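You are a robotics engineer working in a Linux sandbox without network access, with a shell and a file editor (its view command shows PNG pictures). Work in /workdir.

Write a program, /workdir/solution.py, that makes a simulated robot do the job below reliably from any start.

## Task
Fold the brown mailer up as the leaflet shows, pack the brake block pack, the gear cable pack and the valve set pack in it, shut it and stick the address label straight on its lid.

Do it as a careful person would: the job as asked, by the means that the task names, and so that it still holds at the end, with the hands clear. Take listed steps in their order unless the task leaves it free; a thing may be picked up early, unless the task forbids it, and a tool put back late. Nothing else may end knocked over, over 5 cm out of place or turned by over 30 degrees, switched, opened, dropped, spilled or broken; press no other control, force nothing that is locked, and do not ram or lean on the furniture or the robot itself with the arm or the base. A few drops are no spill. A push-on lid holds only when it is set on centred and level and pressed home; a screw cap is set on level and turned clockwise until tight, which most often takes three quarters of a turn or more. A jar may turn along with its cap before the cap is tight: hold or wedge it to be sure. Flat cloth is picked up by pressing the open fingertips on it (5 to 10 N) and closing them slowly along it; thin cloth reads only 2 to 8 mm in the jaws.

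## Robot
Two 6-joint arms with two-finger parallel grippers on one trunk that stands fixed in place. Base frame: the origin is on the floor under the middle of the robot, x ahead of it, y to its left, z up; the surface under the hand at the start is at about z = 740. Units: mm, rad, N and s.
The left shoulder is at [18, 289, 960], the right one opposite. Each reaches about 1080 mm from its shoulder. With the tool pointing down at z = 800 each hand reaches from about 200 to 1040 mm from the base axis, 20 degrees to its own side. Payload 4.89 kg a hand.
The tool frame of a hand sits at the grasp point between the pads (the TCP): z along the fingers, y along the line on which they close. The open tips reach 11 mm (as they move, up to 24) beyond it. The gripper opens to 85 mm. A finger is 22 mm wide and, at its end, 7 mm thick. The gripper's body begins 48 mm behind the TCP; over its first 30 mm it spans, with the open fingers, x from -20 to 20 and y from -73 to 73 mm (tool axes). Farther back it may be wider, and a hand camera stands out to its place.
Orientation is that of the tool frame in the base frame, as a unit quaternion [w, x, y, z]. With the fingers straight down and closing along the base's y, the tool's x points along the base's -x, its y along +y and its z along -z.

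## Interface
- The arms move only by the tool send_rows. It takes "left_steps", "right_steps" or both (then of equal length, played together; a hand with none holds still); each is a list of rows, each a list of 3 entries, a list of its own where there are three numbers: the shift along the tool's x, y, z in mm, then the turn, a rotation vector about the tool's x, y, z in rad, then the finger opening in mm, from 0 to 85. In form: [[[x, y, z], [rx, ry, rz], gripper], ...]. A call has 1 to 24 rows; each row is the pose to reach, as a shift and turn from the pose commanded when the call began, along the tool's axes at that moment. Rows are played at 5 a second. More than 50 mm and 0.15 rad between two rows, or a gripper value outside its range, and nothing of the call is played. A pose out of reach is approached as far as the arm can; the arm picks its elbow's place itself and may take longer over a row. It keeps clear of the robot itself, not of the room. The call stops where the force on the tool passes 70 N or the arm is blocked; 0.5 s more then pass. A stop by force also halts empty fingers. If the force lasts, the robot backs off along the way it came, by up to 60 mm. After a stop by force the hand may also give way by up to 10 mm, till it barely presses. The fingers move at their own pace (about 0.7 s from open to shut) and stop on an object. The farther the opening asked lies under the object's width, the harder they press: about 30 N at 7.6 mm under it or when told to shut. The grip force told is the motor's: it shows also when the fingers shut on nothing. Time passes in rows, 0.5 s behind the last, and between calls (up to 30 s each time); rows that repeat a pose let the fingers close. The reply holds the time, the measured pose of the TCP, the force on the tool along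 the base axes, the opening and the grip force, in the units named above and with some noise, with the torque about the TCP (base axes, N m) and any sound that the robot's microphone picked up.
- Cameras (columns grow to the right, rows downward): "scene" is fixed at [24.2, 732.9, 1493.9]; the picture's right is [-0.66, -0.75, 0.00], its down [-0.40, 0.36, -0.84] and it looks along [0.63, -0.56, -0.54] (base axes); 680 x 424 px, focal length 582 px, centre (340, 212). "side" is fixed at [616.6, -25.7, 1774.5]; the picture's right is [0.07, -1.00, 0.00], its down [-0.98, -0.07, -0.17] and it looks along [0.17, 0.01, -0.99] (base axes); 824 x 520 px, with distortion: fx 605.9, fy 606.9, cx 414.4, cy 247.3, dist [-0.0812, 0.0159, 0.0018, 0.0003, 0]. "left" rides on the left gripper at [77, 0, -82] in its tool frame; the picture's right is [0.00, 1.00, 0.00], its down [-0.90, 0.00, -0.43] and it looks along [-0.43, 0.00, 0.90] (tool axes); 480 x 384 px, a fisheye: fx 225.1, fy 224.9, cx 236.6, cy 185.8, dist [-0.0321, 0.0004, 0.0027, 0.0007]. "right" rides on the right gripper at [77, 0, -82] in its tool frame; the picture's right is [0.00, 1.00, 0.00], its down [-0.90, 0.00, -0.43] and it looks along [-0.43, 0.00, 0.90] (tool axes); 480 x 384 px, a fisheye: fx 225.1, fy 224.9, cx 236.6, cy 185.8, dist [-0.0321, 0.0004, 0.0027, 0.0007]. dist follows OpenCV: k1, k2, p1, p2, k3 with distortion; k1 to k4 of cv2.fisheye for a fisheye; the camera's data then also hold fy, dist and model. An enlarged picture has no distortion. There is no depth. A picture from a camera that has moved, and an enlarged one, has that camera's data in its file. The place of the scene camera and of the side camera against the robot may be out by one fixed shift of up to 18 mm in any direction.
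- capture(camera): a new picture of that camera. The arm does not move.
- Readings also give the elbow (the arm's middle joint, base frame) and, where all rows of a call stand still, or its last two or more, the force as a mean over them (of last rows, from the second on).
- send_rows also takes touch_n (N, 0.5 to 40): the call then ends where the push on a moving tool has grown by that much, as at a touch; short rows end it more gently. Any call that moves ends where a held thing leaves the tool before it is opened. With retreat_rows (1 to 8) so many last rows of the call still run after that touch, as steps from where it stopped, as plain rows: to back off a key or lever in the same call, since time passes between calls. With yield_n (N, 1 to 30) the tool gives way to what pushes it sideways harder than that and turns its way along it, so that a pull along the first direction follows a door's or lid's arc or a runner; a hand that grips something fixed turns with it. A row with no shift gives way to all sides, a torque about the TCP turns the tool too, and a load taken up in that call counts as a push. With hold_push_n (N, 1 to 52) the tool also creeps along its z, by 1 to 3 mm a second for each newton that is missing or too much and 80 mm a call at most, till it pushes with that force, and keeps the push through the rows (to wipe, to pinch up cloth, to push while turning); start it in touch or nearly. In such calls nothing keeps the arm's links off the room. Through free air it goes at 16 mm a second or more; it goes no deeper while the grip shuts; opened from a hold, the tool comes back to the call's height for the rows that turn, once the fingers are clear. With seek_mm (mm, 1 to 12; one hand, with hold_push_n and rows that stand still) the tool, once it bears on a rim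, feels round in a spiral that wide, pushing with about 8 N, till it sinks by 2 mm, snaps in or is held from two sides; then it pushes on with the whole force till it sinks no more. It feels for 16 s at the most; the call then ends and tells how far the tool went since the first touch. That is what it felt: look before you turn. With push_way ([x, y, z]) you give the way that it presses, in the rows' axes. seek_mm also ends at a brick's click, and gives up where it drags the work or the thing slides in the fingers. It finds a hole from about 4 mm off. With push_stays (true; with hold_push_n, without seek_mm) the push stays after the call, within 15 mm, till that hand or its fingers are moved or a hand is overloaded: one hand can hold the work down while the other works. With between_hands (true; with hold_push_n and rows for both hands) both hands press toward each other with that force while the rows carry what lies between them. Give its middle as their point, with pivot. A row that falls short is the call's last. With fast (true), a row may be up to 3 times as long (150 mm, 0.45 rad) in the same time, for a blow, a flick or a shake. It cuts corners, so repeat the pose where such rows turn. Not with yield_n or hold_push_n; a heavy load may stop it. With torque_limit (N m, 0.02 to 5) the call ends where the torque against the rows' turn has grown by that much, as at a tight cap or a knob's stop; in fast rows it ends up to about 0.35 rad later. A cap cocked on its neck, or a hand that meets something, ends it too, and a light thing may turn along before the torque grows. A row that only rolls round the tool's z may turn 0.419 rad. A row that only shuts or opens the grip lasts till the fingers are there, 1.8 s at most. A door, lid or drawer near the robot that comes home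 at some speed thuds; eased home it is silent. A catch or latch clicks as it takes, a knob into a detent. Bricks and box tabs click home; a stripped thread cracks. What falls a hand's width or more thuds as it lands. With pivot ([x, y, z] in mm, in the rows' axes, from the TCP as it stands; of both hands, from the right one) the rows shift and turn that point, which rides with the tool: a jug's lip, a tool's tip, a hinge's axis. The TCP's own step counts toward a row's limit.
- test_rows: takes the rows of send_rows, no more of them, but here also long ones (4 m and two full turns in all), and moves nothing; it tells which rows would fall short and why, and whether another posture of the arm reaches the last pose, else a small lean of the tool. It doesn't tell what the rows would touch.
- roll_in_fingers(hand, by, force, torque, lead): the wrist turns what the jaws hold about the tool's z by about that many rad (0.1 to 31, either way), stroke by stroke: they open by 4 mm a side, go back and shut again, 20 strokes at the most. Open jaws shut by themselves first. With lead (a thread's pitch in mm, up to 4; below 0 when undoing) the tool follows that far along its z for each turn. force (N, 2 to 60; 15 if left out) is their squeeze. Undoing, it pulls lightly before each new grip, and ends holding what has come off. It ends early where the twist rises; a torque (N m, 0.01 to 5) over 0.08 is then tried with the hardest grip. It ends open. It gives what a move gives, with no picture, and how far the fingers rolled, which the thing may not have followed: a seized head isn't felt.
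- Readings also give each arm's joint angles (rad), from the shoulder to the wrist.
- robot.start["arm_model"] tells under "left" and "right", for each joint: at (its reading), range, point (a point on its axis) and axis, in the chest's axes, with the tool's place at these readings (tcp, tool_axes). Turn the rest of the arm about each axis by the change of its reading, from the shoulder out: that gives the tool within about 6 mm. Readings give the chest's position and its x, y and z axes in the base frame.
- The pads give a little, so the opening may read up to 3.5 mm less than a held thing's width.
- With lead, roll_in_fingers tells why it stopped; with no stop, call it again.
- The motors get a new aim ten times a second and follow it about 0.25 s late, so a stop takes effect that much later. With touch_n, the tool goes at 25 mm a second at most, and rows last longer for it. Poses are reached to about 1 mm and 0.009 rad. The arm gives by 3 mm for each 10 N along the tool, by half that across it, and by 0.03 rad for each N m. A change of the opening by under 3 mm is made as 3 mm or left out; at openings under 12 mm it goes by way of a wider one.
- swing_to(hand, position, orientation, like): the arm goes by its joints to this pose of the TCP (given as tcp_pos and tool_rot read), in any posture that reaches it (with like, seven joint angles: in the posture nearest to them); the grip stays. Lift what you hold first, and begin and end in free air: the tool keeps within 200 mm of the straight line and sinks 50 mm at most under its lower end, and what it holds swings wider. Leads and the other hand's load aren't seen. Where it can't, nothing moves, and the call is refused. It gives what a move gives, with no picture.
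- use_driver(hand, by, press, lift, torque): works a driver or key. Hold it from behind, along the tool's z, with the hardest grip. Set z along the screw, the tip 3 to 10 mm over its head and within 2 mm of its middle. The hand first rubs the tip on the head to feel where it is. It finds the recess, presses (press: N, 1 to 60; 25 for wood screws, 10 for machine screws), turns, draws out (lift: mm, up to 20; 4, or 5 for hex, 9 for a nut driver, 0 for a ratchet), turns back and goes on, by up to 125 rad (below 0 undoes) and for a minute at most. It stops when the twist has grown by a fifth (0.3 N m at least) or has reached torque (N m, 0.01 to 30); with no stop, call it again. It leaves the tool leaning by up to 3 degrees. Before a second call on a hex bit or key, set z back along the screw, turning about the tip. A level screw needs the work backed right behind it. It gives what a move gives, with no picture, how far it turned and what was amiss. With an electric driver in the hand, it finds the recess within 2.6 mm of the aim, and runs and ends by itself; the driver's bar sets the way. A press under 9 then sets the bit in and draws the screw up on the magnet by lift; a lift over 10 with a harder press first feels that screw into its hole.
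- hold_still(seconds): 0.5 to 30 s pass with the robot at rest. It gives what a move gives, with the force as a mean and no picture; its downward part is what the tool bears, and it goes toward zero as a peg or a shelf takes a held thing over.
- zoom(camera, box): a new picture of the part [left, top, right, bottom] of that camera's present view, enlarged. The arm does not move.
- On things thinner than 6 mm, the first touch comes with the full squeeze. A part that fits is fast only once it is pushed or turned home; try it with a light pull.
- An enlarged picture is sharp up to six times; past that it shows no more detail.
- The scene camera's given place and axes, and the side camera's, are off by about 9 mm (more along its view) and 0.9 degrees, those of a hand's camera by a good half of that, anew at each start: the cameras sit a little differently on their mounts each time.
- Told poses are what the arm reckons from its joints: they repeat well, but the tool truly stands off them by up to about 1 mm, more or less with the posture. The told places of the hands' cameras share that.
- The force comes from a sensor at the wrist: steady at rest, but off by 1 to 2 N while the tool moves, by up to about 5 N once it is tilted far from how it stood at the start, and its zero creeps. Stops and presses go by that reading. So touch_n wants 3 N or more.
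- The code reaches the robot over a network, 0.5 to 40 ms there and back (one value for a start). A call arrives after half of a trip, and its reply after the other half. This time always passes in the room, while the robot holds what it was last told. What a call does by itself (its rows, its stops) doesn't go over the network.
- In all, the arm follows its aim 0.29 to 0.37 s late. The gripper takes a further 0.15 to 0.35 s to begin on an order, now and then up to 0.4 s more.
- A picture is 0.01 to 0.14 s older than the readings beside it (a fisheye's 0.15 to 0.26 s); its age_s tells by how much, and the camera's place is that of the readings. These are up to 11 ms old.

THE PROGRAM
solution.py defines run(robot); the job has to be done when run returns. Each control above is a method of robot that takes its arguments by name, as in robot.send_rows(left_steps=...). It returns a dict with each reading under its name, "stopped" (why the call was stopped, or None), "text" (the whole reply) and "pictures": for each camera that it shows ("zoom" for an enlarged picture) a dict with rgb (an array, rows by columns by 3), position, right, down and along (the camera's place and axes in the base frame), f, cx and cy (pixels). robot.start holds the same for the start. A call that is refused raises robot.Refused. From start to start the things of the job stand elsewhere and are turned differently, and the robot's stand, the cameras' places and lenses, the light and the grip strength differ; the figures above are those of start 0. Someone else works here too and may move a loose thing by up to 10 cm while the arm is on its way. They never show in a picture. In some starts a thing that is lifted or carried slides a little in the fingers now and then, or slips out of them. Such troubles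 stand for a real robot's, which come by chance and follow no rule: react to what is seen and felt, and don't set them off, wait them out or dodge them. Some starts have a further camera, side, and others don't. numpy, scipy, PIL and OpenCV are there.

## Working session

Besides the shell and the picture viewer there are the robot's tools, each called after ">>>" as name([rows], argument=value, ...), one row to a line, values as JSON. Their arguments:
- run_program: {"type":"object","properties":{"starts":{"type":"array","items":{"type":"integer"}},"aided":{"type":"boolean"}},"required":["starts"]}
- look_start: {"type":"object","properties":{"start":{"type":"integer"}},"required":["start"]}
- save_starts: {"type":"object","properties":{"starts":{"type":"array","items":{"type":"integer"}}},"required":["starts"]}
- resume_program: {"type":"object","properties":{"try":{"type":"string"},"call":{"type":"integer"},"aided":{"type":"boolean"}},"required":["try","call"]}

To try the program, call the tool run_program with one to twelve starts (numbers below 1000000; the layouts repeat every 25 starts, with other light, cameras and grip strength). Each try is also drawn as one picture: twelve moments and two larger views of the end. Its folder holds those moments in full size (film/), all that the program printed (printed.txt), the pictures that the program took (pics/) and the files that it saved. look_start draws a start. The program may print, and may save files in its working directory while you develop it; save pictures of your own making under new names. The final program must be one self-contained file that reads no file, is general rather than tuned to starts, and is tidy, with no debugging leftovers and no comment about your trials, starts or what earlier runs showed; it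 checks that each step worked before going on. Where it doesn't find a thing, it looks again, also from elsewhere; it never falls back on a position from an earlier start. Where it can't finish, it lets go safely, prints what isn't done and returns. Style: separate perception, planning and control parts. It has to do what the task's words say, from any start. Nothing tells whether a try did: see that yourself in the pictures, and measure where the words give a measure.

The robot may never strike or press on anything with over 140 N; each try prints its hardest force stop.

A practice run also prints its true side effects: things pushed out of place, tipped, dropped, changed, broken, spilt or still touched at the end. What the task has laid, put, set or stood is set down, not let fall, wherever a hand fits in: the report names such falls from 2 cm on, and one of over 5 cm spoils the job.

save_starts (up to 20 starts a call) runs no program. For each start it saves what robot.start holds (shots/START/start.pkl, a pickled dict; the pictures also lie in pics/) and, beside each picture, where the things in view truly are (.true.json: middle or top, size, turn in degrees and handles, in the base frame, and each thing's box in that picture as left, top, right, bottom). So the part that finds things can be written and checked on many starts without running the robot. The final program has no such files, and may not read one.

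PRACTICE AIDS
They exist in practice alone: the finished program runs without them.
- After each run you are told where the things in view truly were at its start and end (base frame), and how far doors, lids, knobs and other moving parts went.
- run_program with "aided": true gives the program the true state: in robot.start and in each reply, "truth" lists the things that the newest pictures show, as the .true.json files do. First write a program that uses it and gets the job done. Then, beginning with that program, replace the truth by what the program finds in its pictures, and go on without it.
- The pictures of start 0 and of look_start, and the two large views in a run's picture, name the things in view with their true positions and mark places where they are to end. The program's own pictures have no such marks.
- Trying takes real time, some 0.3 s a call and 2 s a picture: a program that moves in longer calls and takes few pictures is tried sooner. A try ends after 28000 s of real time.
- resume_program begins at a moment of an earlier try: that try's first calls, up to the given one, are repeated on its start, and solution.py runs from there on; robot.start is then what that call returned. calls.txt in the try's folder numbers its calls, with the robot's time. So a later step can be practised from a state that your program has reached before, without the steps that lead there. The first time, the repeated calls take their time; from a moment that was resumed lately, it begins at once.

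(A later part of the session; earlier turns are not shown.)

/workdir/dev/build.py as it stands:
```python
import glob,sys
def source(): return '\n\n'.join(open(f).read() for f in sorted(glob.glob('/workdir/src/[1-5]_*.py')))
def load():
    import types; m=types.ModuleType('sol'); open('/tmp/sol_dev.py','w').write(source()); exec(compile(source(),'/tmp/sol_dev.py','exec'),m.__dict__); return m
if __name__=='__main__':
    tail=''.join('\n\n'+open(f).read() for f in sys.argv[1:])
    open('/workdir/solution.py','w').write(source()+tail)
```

View /workdir/pics/t.png

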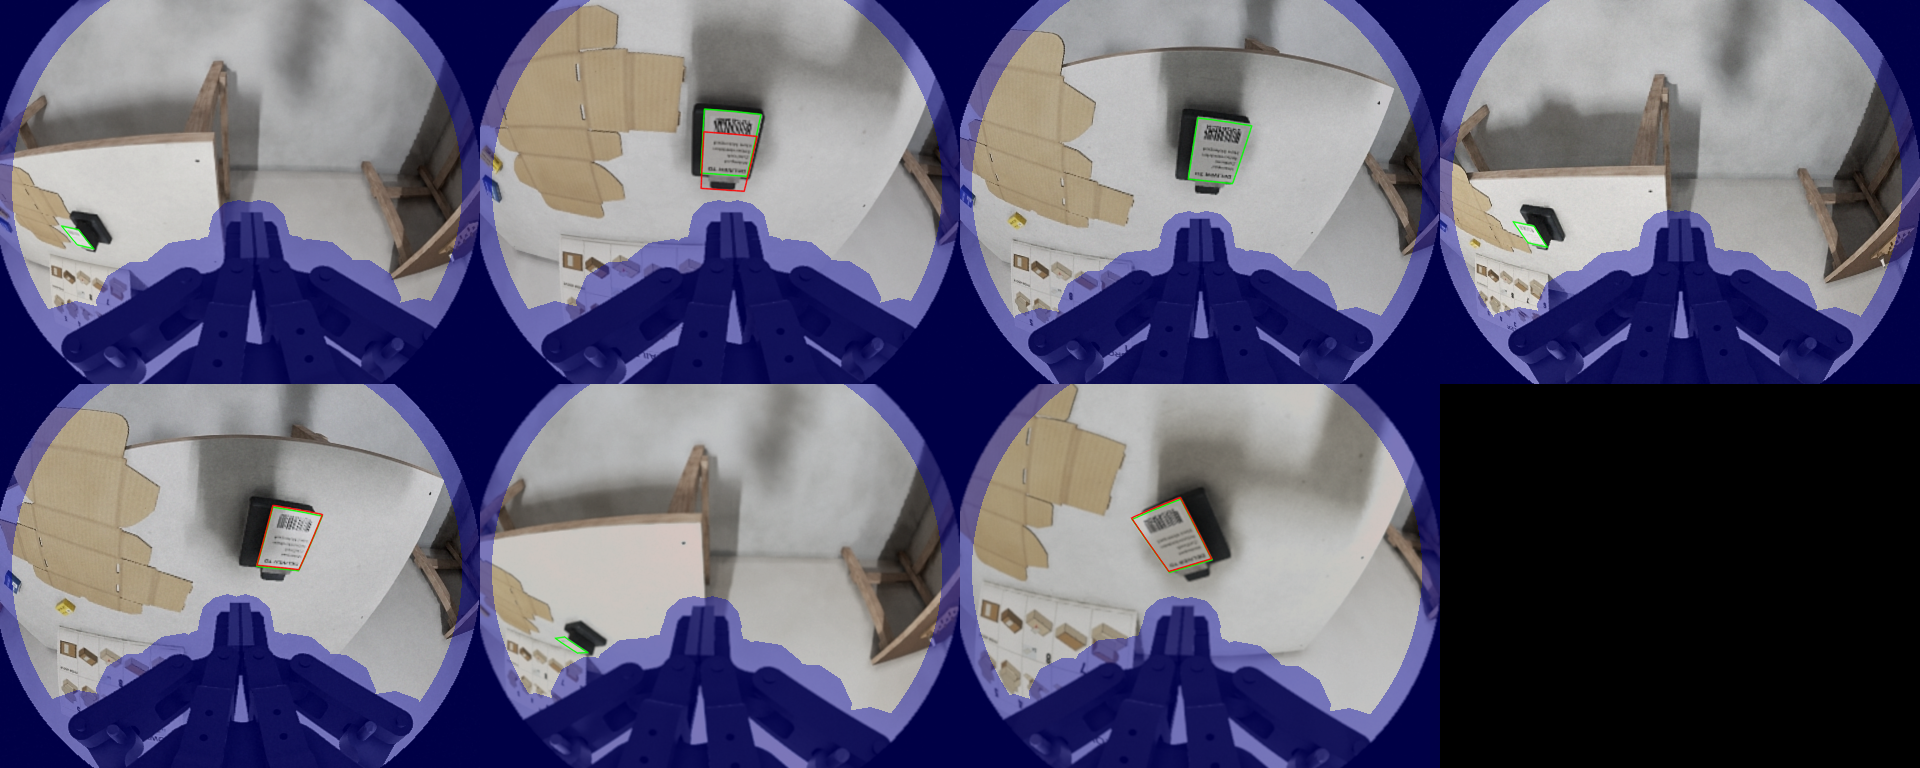

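```bash
cd /workdir; wc -l src/*; cat src/2_perception.py
```

```text
   289 src/1_geometry.py
   383 src/2_perception.py
   731 src/3_planning.py
   172 src/4_control.py
   596 src/5_job.py
  2171 total
# ======================================================================================
# Perception: from pictures to poses and fold angles
# ======================================================================================
# A thing is first searched for on a grid, by the colours under its points. Then its
# outline is fitted to the edges in the pictures.

Fit = namedtuple('Fit', 'values support')

CARD_CONTRAST = 0.45
CELL = 4
WHOLE_TABLE = (560, 1100, -700, 700)
# How far a thing may be off along x, y and z, and turned about them.
ON_TABLE = (30, 30, 0, 0, 0, 15)
IN_JAWS = (8, 8, 2, 3, 0, 10)


class Shot:
    """A white-balanced picture, its camera, and which of its pixels the robot does not hide."""

    def __init__(self, camera, picture, mount, balls):
        self.camera = camera
        self.told = pose(picture['position'], axes(picture['along'], np.array(picture['right'])))
        self.frame = self.told @ mount
        self.focal = np.array([picture['f'], picture.get('fy', picture['f'])])
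        self.centre = np.array([picture['cx'], picture['cy']])
        self.fisheye = picture['dist'] if picture.get('model') == 'fisheye' else None
        rgb = np.asarray(picture['rgb'], np.float32)
        self.size = rgb.shape[:2]
        self.seen = self.unhidden(balls)
        self.rgb = self.balanced(rgb)
        self.hue, self.saturation, _ = cv2.split(cv2.cvtColor(cv2.blur(self.rgb, (2, 2)), cv2.COLOR_RGB2HSV))

    def project(self, points, frame=None):
        local = apply(inverse(self.frame if frame is None else frame), points)
        if self.fisheye is None:
            return self.centre + self.focal * local[..., :2] / np.maximum(local[..., 2:], 1)
        radius = np.maximum(np.linalg.norm(local[..., :2], axis=-1, keepdims=True), 1e-9)
        angle = np.arctan2(radius, local[..., 2:])
        bent = angle * np.polyval([*self.fisheye[::-1], 1], np.minimum(angle, 1.4) ** 2)
        return self.centre + self.focal * local[..., :2] * bent / radius

    def unhidden(self, balls):
        """The pixels that lie in the lens's circle and are not covered by the balls."""
        seen = np.ones(self.size, np.uint8)
        if self.fisheye is not None:
            rows, columns = np.indices(self.size)
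            seen[np.hypot(columns - self.centre[0], rows - self.centre[1]) > self.focal[0]] = 0
        local = apply(inverse(self.frame), balls[:, :3])
        ring = np.array([(*sin_cos(angle), 0) for angle in range(0, 360, 30)])
        for ball, (x, y, z) in zip(balls, local):
            distance = np.linalg.norm((x, y, z))
            if z > 0 and distance > ball[3] + 15:
                radius = (ball[3] + 3) / np.sqrt(1 - (ball[3] / distance) ** 2)
                rim = radius * ring @ axes(ball[:3] - self.frame[:3, 3], self.frame[:3, 0] + 0.01).T
                cv2.fillPoly(seen, [np.clip(self.project(ball[:3] + rim), -3000, 3000).astype(np.int32)], 0)
        return seen > 0

    def balanced(self, rgb):
        """The picture scaled so that the bright greys, mostly the table, come out as 1."""
        pixels = rgb[self.seen] + 1
        greys = pixels[pixels.max(axis=1) < 1.35 * pixels.min(axis=1)]
        greys = greys if len(greys) > 500 else pixels
        brightness = greys.sum(axis=1)
        return rgb / np.median(greys[brightness >= np.percentile(brightness, 60)], axis=0)

    @staticmethod
    def sample(image, pixels):
        pixels = pixels.astype(np.float32)
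        return cv2.remap(image.astype(np.float32), pixels[..., 0], pixels[..., 1], cv2.INTER_LINEAR)

    def cover(self, solids, frame=None):
        """The pixels that the solids take up."""
        mask = np.zeros(self.size, np.uint8)
        for place, slab in solids:
            low, high = np.clip(self.project(apply(place, slab.rims), frame), -2000, 2000)
            for layer in np.linspace(low, high, int(slab.thickness / 1.5) + 1):
                cv2.fillPoly(mask, [np.rint(layer * 8).astype(np.int32)], 1, shift=3)
        return mask > 0

    def coloured(self, hue, within, saturation):
        return ((np.abs((self.hue - hue + 180) % 360 - 180) < within) & (self.saturation > saturation)
                & (self.rgb.max(axis=2) > 0.08))

    def pack_colour(self, pack):
        return self.coloured(pack.hue, 10, 0.47) if pack.hue < 90 else self.coloured(pack.hue, 18, 0.36)


class Look(namedtuple('Look', 'shot tone purity vote usable')):
    """A shot as it shows one thing.

    tone is higher on the thing than round it, and so is purity, which shadows leave alone;
    vote is 1 where a pixel looks like the thing, -1 where it does not and 0 where it can't
    be told; usable marks where edges may be sought.
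    """


def card_look(shot, wood=np.False_):
    """wood marks pixels as brown as the card, among which no edges are sought."""
    packs = np.any([shot.pack_colour(pack) for pack in PACKS], axis=0).astype(np.uint8)
    usable = shot.seen & ~(cv2.dilate(cv2.morphologyEx(packs, cv2.MORPH_OPEN, np.ones((2, 2))), np.ones((7, 7))) > 0)
    vote = np.where(shot.coloured(32, 16, 0.2), 1.0, -1.0) * usable
    red, _, blue = cv2.split(shot.rgb)
    return Look(shot, red - blue, (red - blue) / (red + 0.05), vote, usable & ~wood)


def pack_look(shot, pack):
    """The tone is the pack's own colour, with grey and the brown of the card taken out."""
    red, green, blue = cv2.split(shot.rgb)
    if pack.hue < 90:
        tone = (green - blue) - 0.5 * (red - blue)
    else:
        tone = blue - red if pack.hue < 300 else (red - green) - (green - blue)
    colour = cv2.morphologyEx(shot.pack_colour(pack).astype(np.uint8), cv2.MORPH_CLOSE, np.ones((5, 5)))
    for patch in cv2.findContours(colour, cv2.RETR_EXTERNAL, cv2.CHAIN_APPROX_SIMPLE)[0]:
        if cv2.contourArea(patch) > 0.4 * cv2.contourArea(cv2.convexHull(patch)):
            cv2.fillConvexPoly(colour, cv2.convexHull(patch), 1)
    return Look(shot, tone, tone, np.where(colour, 1.0, -1.0) * shot.seen, shot.seen)


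def label_look(shot):
    white = shot.rgb.min(axis=2)
    grey = np.ptp(cv2.blur(shot.rgb, (3, 3)), axis=2) < 0.05 + 0.25 * white
    return Look(shot, white, white, np.clip((white - 0.4) * 5, -1, 1) * (shot.seen & grey), shot.seen)


def search(looks, groups, area, yaws):
    """The pose on the table at which the groups (points, weight) get the most votes, and their mean vote."""
    points = np.vstack([group for group, _ in groups])
    weights = np.concatenate([np.full(len(group), weight) / len(group) for group, weight in groups])
    heights = np.round(points[:, 2] / 6) * 6
    pad = int(np.linalg.norm(points[:, :2], axis=1).max() / CELL) + 1
    xs, ys = (np.arange(low - pad * CELL, high + pad * CELL, CELL) for low, high in (area[:2], area[2:]))
    layers = {}
    for height in set(heights):
        grid = np.stack(np.meshgrid(xs, ys, [TABLE + height], indexing='ij'), axis=-1)[:, :, 0]
        votes = np.array([look.shot.sample(look.vote, look.shot.project(grid)) for look in looks])
        layers[height] = votes.sum(axis=0) / np.maximum(np.abs(votes).sum(axis=0), 1)
    rows, columns = len(xs) - 2 * pad, len(ys) - 2 * pad
    best = (-np.inf, None)
    for yaw in yaws:
        cells = np.rint(apply(planar(0, 0, yaw), points)[:, :2] / CELL).astype(int) + pad
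        score = np.zeros((rows, columns), np.float32)
        for (i, j), height, weight in zip(cells, heights, weights):
            score += weight * layers[height][i:i + rows, j:j + columns]
        _, top, _, (j, i) = cv2.minMaxLoc(score)
        if top > best[0]:
            best = (top, planar(xs[i + pad], ys[j + pad], yaw, TABLE))
    return best[1], best[0] / np.abs(weights).sum()


def around(thing, reach=130):
    x, y = thing[:2, 3]
    return x - reach, x + reach, y - reach, y + reach


def grid_on(slab, spacing, inner, outer):
    """Points on a slab's top that lie between two distances outside its outline."""
    low, high = slab.corners.min(axis=0) - max(outer, 0), slab.corners.max(axis=0) + max(outer, 0)
    points = np.array([(x, y, slab.thickness) for x in span(low[0] + 3, high[0] - 3, spacing)
                       for y in span(low[1] + 3, high[1] - 3, spacing)])
    distance = slab.distance(points)
    return points[(distance > inner) & (distance < outer)]


def outline(shot, solids, frame):
    """Which rim points of the solids lie on their joint outline, with pixels and outward normals."""
    cover = shot.cover(solids, frame)
    indices, pixels, normals, first = [], [], [], 0
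    for place, slab in solids:
        rims = shot.project(apply(place, slab.rims), frame)
        ahead = np.roll(rims[0], -1, axis=0) - rims[0]
        normal = ahead[:, ::-1] * (1, -1) / (np.linalg.norm(ahead, axis=1, keepdims=True) + 1e-9)
        normal *= np.sign((normal * (rims[0] - rims[0].mean(axis=0))).sum())
        count = rims.shape[1]
        outer = (((rims[1] - rims[0]) * normal).sum(axis=1) > 0) * count + np.arange(count)
        indices.append(first + outer)
        pixels.append(rims.reshape(-1, 2)[outer])
        normals.append(normal)
        first += 2 * count
    indices, pixels, normals = map(np.concatenate, (indices, pixels, normals))
    across = shot.sample(cover, pixels[:, None] + normals[:, None] * np.array([-3, 1.8, 4])[:, None])
    keep = (across[:, 0] > 0.9) & (across[:, 1:] < 0.3).all(axis=1)
    return indices[keep], pixels[keep], normals[keep]


def edge_offsets(look, pixels, normals, reach, contrast):
    """How far along each normal the tone drops: NaN where it does not, inf where that can't be seen."""
    if not len(pixels):
        return np.zeros(0)
    steps = np.arange(-reach - 2.5, reach + 2.6, 0.5)
    line = pixels[:, None] + normals[:, None] * steps[:, None]

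    def sides(image):
        means = np.lib.stride_tricks.sliding_window_view(look.shot.sample(image, line), 4, axis=1).mean(axis=2)
        return means[:, :-5], means[:, 5:]

    drop, (inside, outside), places = np.subtract(*sides(look.tone)), sides(look.purity), steps[4:-4]
    clear = (drop > 0.015) & (inside - outside > contrast * inside) & (inside > 0.025)
    best = np.clip((drop * clear / (1 + (places / reach) ** 2)).argmax(axis=1), 1, len(places) - 2)
    before, peak, after = (drop[np.arange(len(best)), best + k] for k in (-1, 0, 1))
    offsets = places[best] + np.clip(0.25 * (after - before) / np.maximum(2 * peak - before - after, 1e-6), -0.5, 0.5)
    offsets[~clear[np.arange(len(best)), best]] = np.nan
    alike = np.isnan(offsets) & (look.shot.sample(look.vote, line).min(axis=1) > 0.5)
    offsets[alike | (look.shot.sample(look.usable, line).min(axis=1) < 0.99)] = np.inf
    return offsets


def fit_outline(looks, model, spread, contrast, reaches=(10, 7, 4, 3)):
    """Fit the values, which start at 0 and may be off by about spread, to the edges in the looks.

    model(values) gives the solids and the cameras' poses. The support is the share of the
    visible outline that ends up on an edge.
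    """
    spread = np.array(spread, float)
    values, support = np.zeros(len(spread)), 0.0
    for reach in reaches:
        solids, frames = model(values)
        marks, visible = [], 0
        for look, frame in zip(looks, frames):
            indices, pixels, normals = outline(look.shot, solids, frame)
            offsets = edge_offsets(look, pixels, normals, reach, contrast)
            found = np.isfinite(offsets)
            visible += np.count_nonzero(~np.isinf(offsets))
            marks.append((indices[found], pixels[found] + normals[found] * offsets[found, None], normals[found]))

        def misses(trial):
            trial_solids, trial_frames = model(trial)
            points = solid_points(trial_solids)
            return np.concatenate([((edges - look.shot.project(points[chosen], place)) * across).sum(axis=1)
                                   for look, place, (chosen, edges, across) in zip(looks, trial_frames, marks)])

        miss = misses(values)
        if len(miss) < 12:
            return Fit(values, 0.0)
        slopes = np.column_stack([(miss - misses(values + 0.01 * step)) * 100 if step.any() else 0 * miss
                                  for step in np.diag(spread)])
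        prior, step = values / np.maximum(spread, 1e-9), np.zeros(len(spread))
        for scale in np.geomspace(reach / 2, 0.6, 6):
            weighted = slopes.T / (1 + ((miss - slopes @ step) / scale) ** 2) ** 2
            step = np.linalg.solve(weighted @ slopes + 4 * np.eye(len(spread)), weighted @ miss - 4 * prior)
        values = values + step * spread
        support = np.count_nonzero(np.abs(miss - slopes @ step) < 1.5) / visible
    return Fit(values, support)


def nudge(values):
    """The pose for a shift and a rotation vector (degrees)."""
    return pose(values[:3], cv2.Rodrigues(np.radians(values[3:6]))[0])


def fit_thing(looks, frame, slab, spread, contrast):
    """A slab's pose near the frame, and the support for it."""
    cameras = [look.shot.frame for look in looks]
    fit = fit_outline(looks, lambda values: ([(frame @ nudge(values), slab)], cameras), spread, contrast)
    return frame @ nudge(fit.values), fit.support


def fit_label(look, frame, spread):
    """The label's pose near the frame, or None. Its print has edges too, so the barcode picks the right fit."""
    def tone(place, points):
        return look.shot.sample(look.tone, look.shot.project(apply(place, points))[None]).mean()

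    bars = grid_on(BARCODE, 2, -np.inf, 0)
    paper = np.array([(x, y, 0) for x in range(-16, 17, 4) for y in (-35, -12, -9)])
    fits = [fit_thing([look], frame @ shift(y=y), LABEL, spread, 0.3) for y in (0, -8, 8)]
    scores = [1 - tone(place, bars) / (tone(place, paper) + 0.01) + 0.1 * support for place, support in fits]
    frame, support = fits[np.argmax(scores)]
    return frame if max(scores) > 0.17 and support > 0.25 else None


class Eyes:
    """Finds the things in shots. Each method gives None where it does not see its thing."""

    def __init__(self):
        self.mounts = {}
        self.wood = []

    def shot(self, camera, picture, balls):
        return Shot(camera, picture, self.mounts.get(camera, np.eye(4)), balls)

    def calibrate(self, shots, mailer):
        """Learn how the hands' cameras really sit, from several views of the flat mailer."""
        def mounts(values):
            return {hand: nudge(part) for hand, part in zip(HANDS, values[6:].reshape(2, 6))}

        def model(values):
            cameras = [shot.told @ mounts(values)[shot.camera] for shot in shots]
            return mailer_solids(mailer @ nudge(values), {}), cameras

        spread = ON_TABLE + 2 * (8, 8, 8, 1, 1, 1)
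        fit = fit_outline([card_look(shot) for shot in shots], model, spread, CARD_CONTRAST, (12, 10, 7, 4, 3, 3))
        if fit.support < 0.75:
            return None
        self.mounts = mounts(fit.values)
        for shot in shots:
            shot.frame = shot.told @ self.mounts[shot.camera]
        return mailer @ nudge(fit.values)

    @staticmethod
    def search_mailer(looks, folds, area, yaws):
        frames = panel_frames(folds)
        points = np.vstack([apply(frames[name], grid_on(panel.slab, 26, -np.inf, -2))
                            for name, panel in PANELS.items()])
        return search(looks, [(points, 1)], area, yaws)

    def flat_mailer(self, shots):
        """The rough pose of the flat mailer, wherever it lies."""
        sheet = Slab(rectangle(-280, 280, -170, 330), CARD)
        points = grid_on(sheet, 24, -np.inf, 0)
        distance = np.min([panel.slab.distance(points) for panel in PANELS.values()], axis=0)
        groups = [(points[distance < -2], 1), (points[(distance > 10) & (distance < 50)], -0.7)]
        mailer, score = search([card_look(shot) for shot in shots], groups, WHOLE_TABLE, range(0, 360, 4))
        return mailer if score > 0.5 else None

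    def mailer(self, shots, near, guesses, loose):
        """The mailer's pose and folds, from the first guess at its folds unless another suits clearly better."""
        before = mailer_solids(near, guesses[0])
        looks = [card_look(shot, shot.cover(self.wood) & ~shot.cover(before)) for shot in shots]
        cameras = [shot.frame for shot in shots]

        def votes(mailer, folds):
            return sum(look.vote[look.shot.cover(mailer_solids(mailer, folds))].sum() for look in looks)

        def refine(mailer, folds):
            def state(values):
                bent = {name: folds.get(name, 0) + change for name, change in zip(loose, values[6:])}
                bent['base'] = bent['back wall'] if folds.get('base') else 0
                return mailer @ nudge(values), {**folds, **bent}

            fit = fit_outline(looks, lambda values: (mailer_solids(*state(values)), cameras),
                              ON_TABLE + tuple(loose.values()), CARD_CONTRAST)
            return fit.support, *state(fit.values)

        def likeliest(starts):
            fits = [refine(start, folds) for start, folds in zip(starts, guesses)]
            return fits[np.argmax([votes(*fit[1:]) + 150 * (fit is fits[0]) for fit in fits])]

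        best = likeliest([near] * len(guesses))
        if best[0] < 0.75:
            yaws = yaw_of(near) + np.arange(-45, 46, 3)
            farther = likeliest(self.search_mailer(looks, folds, around(near), yaws)[0] for folds in guesses)
            best = max(best, farther, key=lambda fit: votes(*fit[1:]))
        return best[1:] if best[0] > 0.6 else None

    def pack(self, shots, pack, area=WHOLE_TABLE, floor=0.0):
        looks = [pack_look(shot, pack) for shot in shots]
        top, ring = (grid_on(pack.slab, *rule) + (0, 0, floor) for rule in ((9, -np.inf, -2), (14, 6, 20)))
        frame, score = search(looks, [(top, 2), (ring, -1)], area, range(0, 180, 6))
        if score < 0.3:
            return None
        frame, support = fit_thing(looks, raised(frame, floor), pack.slab, ON_TABLE, 0.5)
        return frame if support > 0.4 else None

    def stands(self, shots):
        """Dark patches on the left hand's side that may be the foot of the label's stand, the likeliest first."""
        looks = [label_look(shot) for shot in shots]
        dark, ring = (grid_on(STAND_FOOT[1], *rule) for rule in ((8, -np.inf, -2), (20, 25, 50)))
        patches = [search(looks, [(dark, -1), (ring, 0.7)], (*WHOLE_TABLE[:2], y, y + 200), range(0, 180, 30))
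                   for y in range(-100, WHOLE_TABLE[3], 200)]
        return [patch for patch, score in sorted(patches, key=lambda option: -option[1]) if score > 0.3]

    def label_on_stand(self, shots, stand):
        """The white label over the dark foot of its stand, which lies towards the label's top."""
        look, (place, foot), lift = label_look(*shots), STAND_FOOT, (0, 0, LABEL_HEIGHT)
        dark, ring = (apply(place, grid_on(foot, *rule)) + lift for rule in ((8, -np.inf, -2), (20, 25, 50)))
        white = grid_on(LABEL, 8, -np.inf, -2) + lift

        def turned(yaw):
            camera = apply(inverse(planar(*stand[:2, 3], yaw, TABLE) @ shift(y=-place[1, 3])), look.shot.frame[:3, 3])
            through = dark + (camera - dark) * (LABEL_HEIGHT - dark[:, 2:]) / (camera[2] - dark[:, 2:])
            groups = [(white, 1), (dark[LABEL.distance(through) > 2], -1), (ring, 0.5)]
            return search([look], groups, around(stand, 70), [yaw])

        frame, score = max(map(turned, range(0, 360, 6)), key=lambda option: option[1])
        return fit_label(look, raised(frame, LABEL_HEIGHT), ON_TABLE) if score > 0.55 else None

    def label_near(self, shots, frame, spread):
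        """The label on or over the lid."""
        looks = [label_look(shot) for shot in shots]
        fits = [fit_thing(looks, frame @ planar(0, 0, yaw), LABEL, spread, 0.2) for yaw in (0, -14, 14)]
        frame, support = max(fits, key=lambda fit: fit[1] + 0.1 * (fit is fits[0]))
        white = max(look.vote[look.shot.cover([(frame, LABEL)])].mean() for look in looks)
        return frame if support > 0.5 and white > 0.3 else None
```

```bash
cd /workdir; cat dev/replay.py; ls dev; ls -d runs/* 2>/dev/null | tail -5; ls
```

```text
"""Replay recorded perception calls offline."""
import sys,glob,pickle,hashlib,time; sys.path.insert(0,'/workdir/dev')
import build,numpy as np,cv2
np.set_printoptions(precision=2,suppress=True,linewidth=200)
S=build.load()
src=open('/workdir/dev/tail_shadow.py').read()
exec("TRUTH={}\nNAMES = {'tuck': 'tuck flap', 'left wing': 'left lid wing', 'right wing': 'right lid wing'}\ndef SHORT(n): return ''.join(w[0] for w in n.split()) if ' ' in n else n\n"+src[src.index('def true_mailer'):src.index('_shot = Eyes.shot')],S.__dict__)
PACK={p.name:p for p in S.PACKS}
class Run:
    def __init__(s,name):
        s.dir=glob.glob(f'/workdir/runs/{name}*')[0]; s.R=pickle.load(open(s.dir+'/record.pkl','rb')); s.pics={}
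        for f in glob.glob(s.dir+'/pics/*.png'):
            im=np.ascontiguousarray(cv2.imread(f)[...,::-1]); s.pics[hashlib.sha1(im.tobytes()).hexdigest()]=im
    def eyes(s,r):
        e=S.Eyes(); e.mounts=dict(r['mounts'])
        import json; x=min((590,640,690),key=lambda v:abs(v-json.load(open('/workdir/dev/layouts.json'))[str(int(s.dir.split('start')[-1])%25)]['edge'][1]))
        e.wood=S.table_face(S.planar(x,0,-90,740)); return e
    def shots(s,r,e=None):
        e=e or s.eyes(r); return [e.shot(c,dict(m,rgb=s.pics[h]),b.astype(float)) for c,m,h,b in r['shots'] if h in s.pics]
    def args(s,r):
        A=[PACK.get(a,a) if isinstance(a,str) else a for a in r['args']]
        if r['method']=='mailer':
            last=[g for g in A[1] if not g['base']][-1]; A[2]={**dict.fromkeys(S.springy(last),4),**{k:v for k,v in A[2].items() if v>5}}
            if last.get('right outer wall',0)>80: A[1]=[{**g,'front wall':89,'back wall':89} for g in A[1]]
        return A
    def get(s,n,method=None): return [r for r in s.R if r['n']==n and method in(None,r['method'])][0]
def picture(shot,layers=(),k=1,vote=None):
    im=np.clip(shot.rgb[...,::-1]*190,0,255); im[~shot.seen]=im[~shot.seen]*.6+(70,0,0)
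    if vote is not None: im[vote>0]=im[vote>0]*.6+(0,90,0)
    im=cv2.resize(im.astype(np.uint8),None,fx=k,fy=k,interpolation=cv2.INTER_CUBIC)
    for solids,col in layers:
        for F,sl in solids:
            P=(np.clip(shot.project(S.apply(F,sl.rims[1])),-2000,2000)+.5)*k-.5; cv2.polylines(im,[np.rint(P*8).astype(np.int32)],True,col,1,cv2.LINE_AA,3)
    return im
def sheet(ims,cols=3,name='t'):
    H=max(i.shape[0] for i in ims); W=max(i.shape[1] for i in ims); ims=[cv2.copyMakeBorder(i,0,H-i.shape[0],0,W-i.shape[1],0) for i in ims]
    while len(ims)%cols: ims.append(0*ims[0])
    cv2.imwrite(f'/workdir/pics/{name}.png',np.vstack([np.hstack(ims[i:i+cols]) for i in range(0,len(ims),cols)]))
def show(run,n,method=None,k=1,which=None):
    r=[r for r in run.R if r['n']==n and method in(None,r['method'])][-1]; e=run.eyes(r); sh=run.shots(r,e); a=run.args(r); got=getattr(e,r['method'])(sh,*a); T=r['truth']; m=r['method']
    if m=='mailer': L=[(S.mailer_solids(*S.true_mailer(T)),(0,255,0))]+([(S.mailer_solids(*got),(0,0,255))] if got else []); V=lambda s:None
    elif m=='pack': L=[([(S.true_thing(a[0].name,T),a[0].slab)],(0,255,0))]+([([(got,a[0].slab)],(0,0,255))] if got is not None else []); V=lambda s:None
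    else: L=[([(S.true_thing('address label',T),S.LABEL)],(0,255,0))]+([([(got,S.LABEL)],(0,0,255))] if got is not None else []); V=lambda s:None
    return [picture(s,L,k,V(s)) for i,s in enumerate(sh) if which is None or i in which]
__pycache__
at.py
base.py
build.py
dry.py
ed.py
good_083.py
guard.pkl
handview.py
kin.py
layouts.json
layouts.py
lint.py
mc.py
model.py
mont.py
outline.py
plain_w12a.py
replay.py
src_w10a
src_w11a
src_w12a
src_w9a
st.py
t1.py
t10.py
t11.py
t12.py
t13.py
t14.py
t15.py
t16.py
t17.py
t18.py
t19.py
t2.py
t3.py
t4.py
t5.py
t6.py
t7.py
t7b.py
t8.py
t9.py
tail_label.py
tail_resume.py
tail_shadow.py
topview.py
tr.py
xp.py
runs/098_start124
runs/099_start124
runs/100_start121
runs/101_start121
runs/102_start121
dev
geom_truth.py
pics
runs
shots
solution.py
src
start0
survey.py
```

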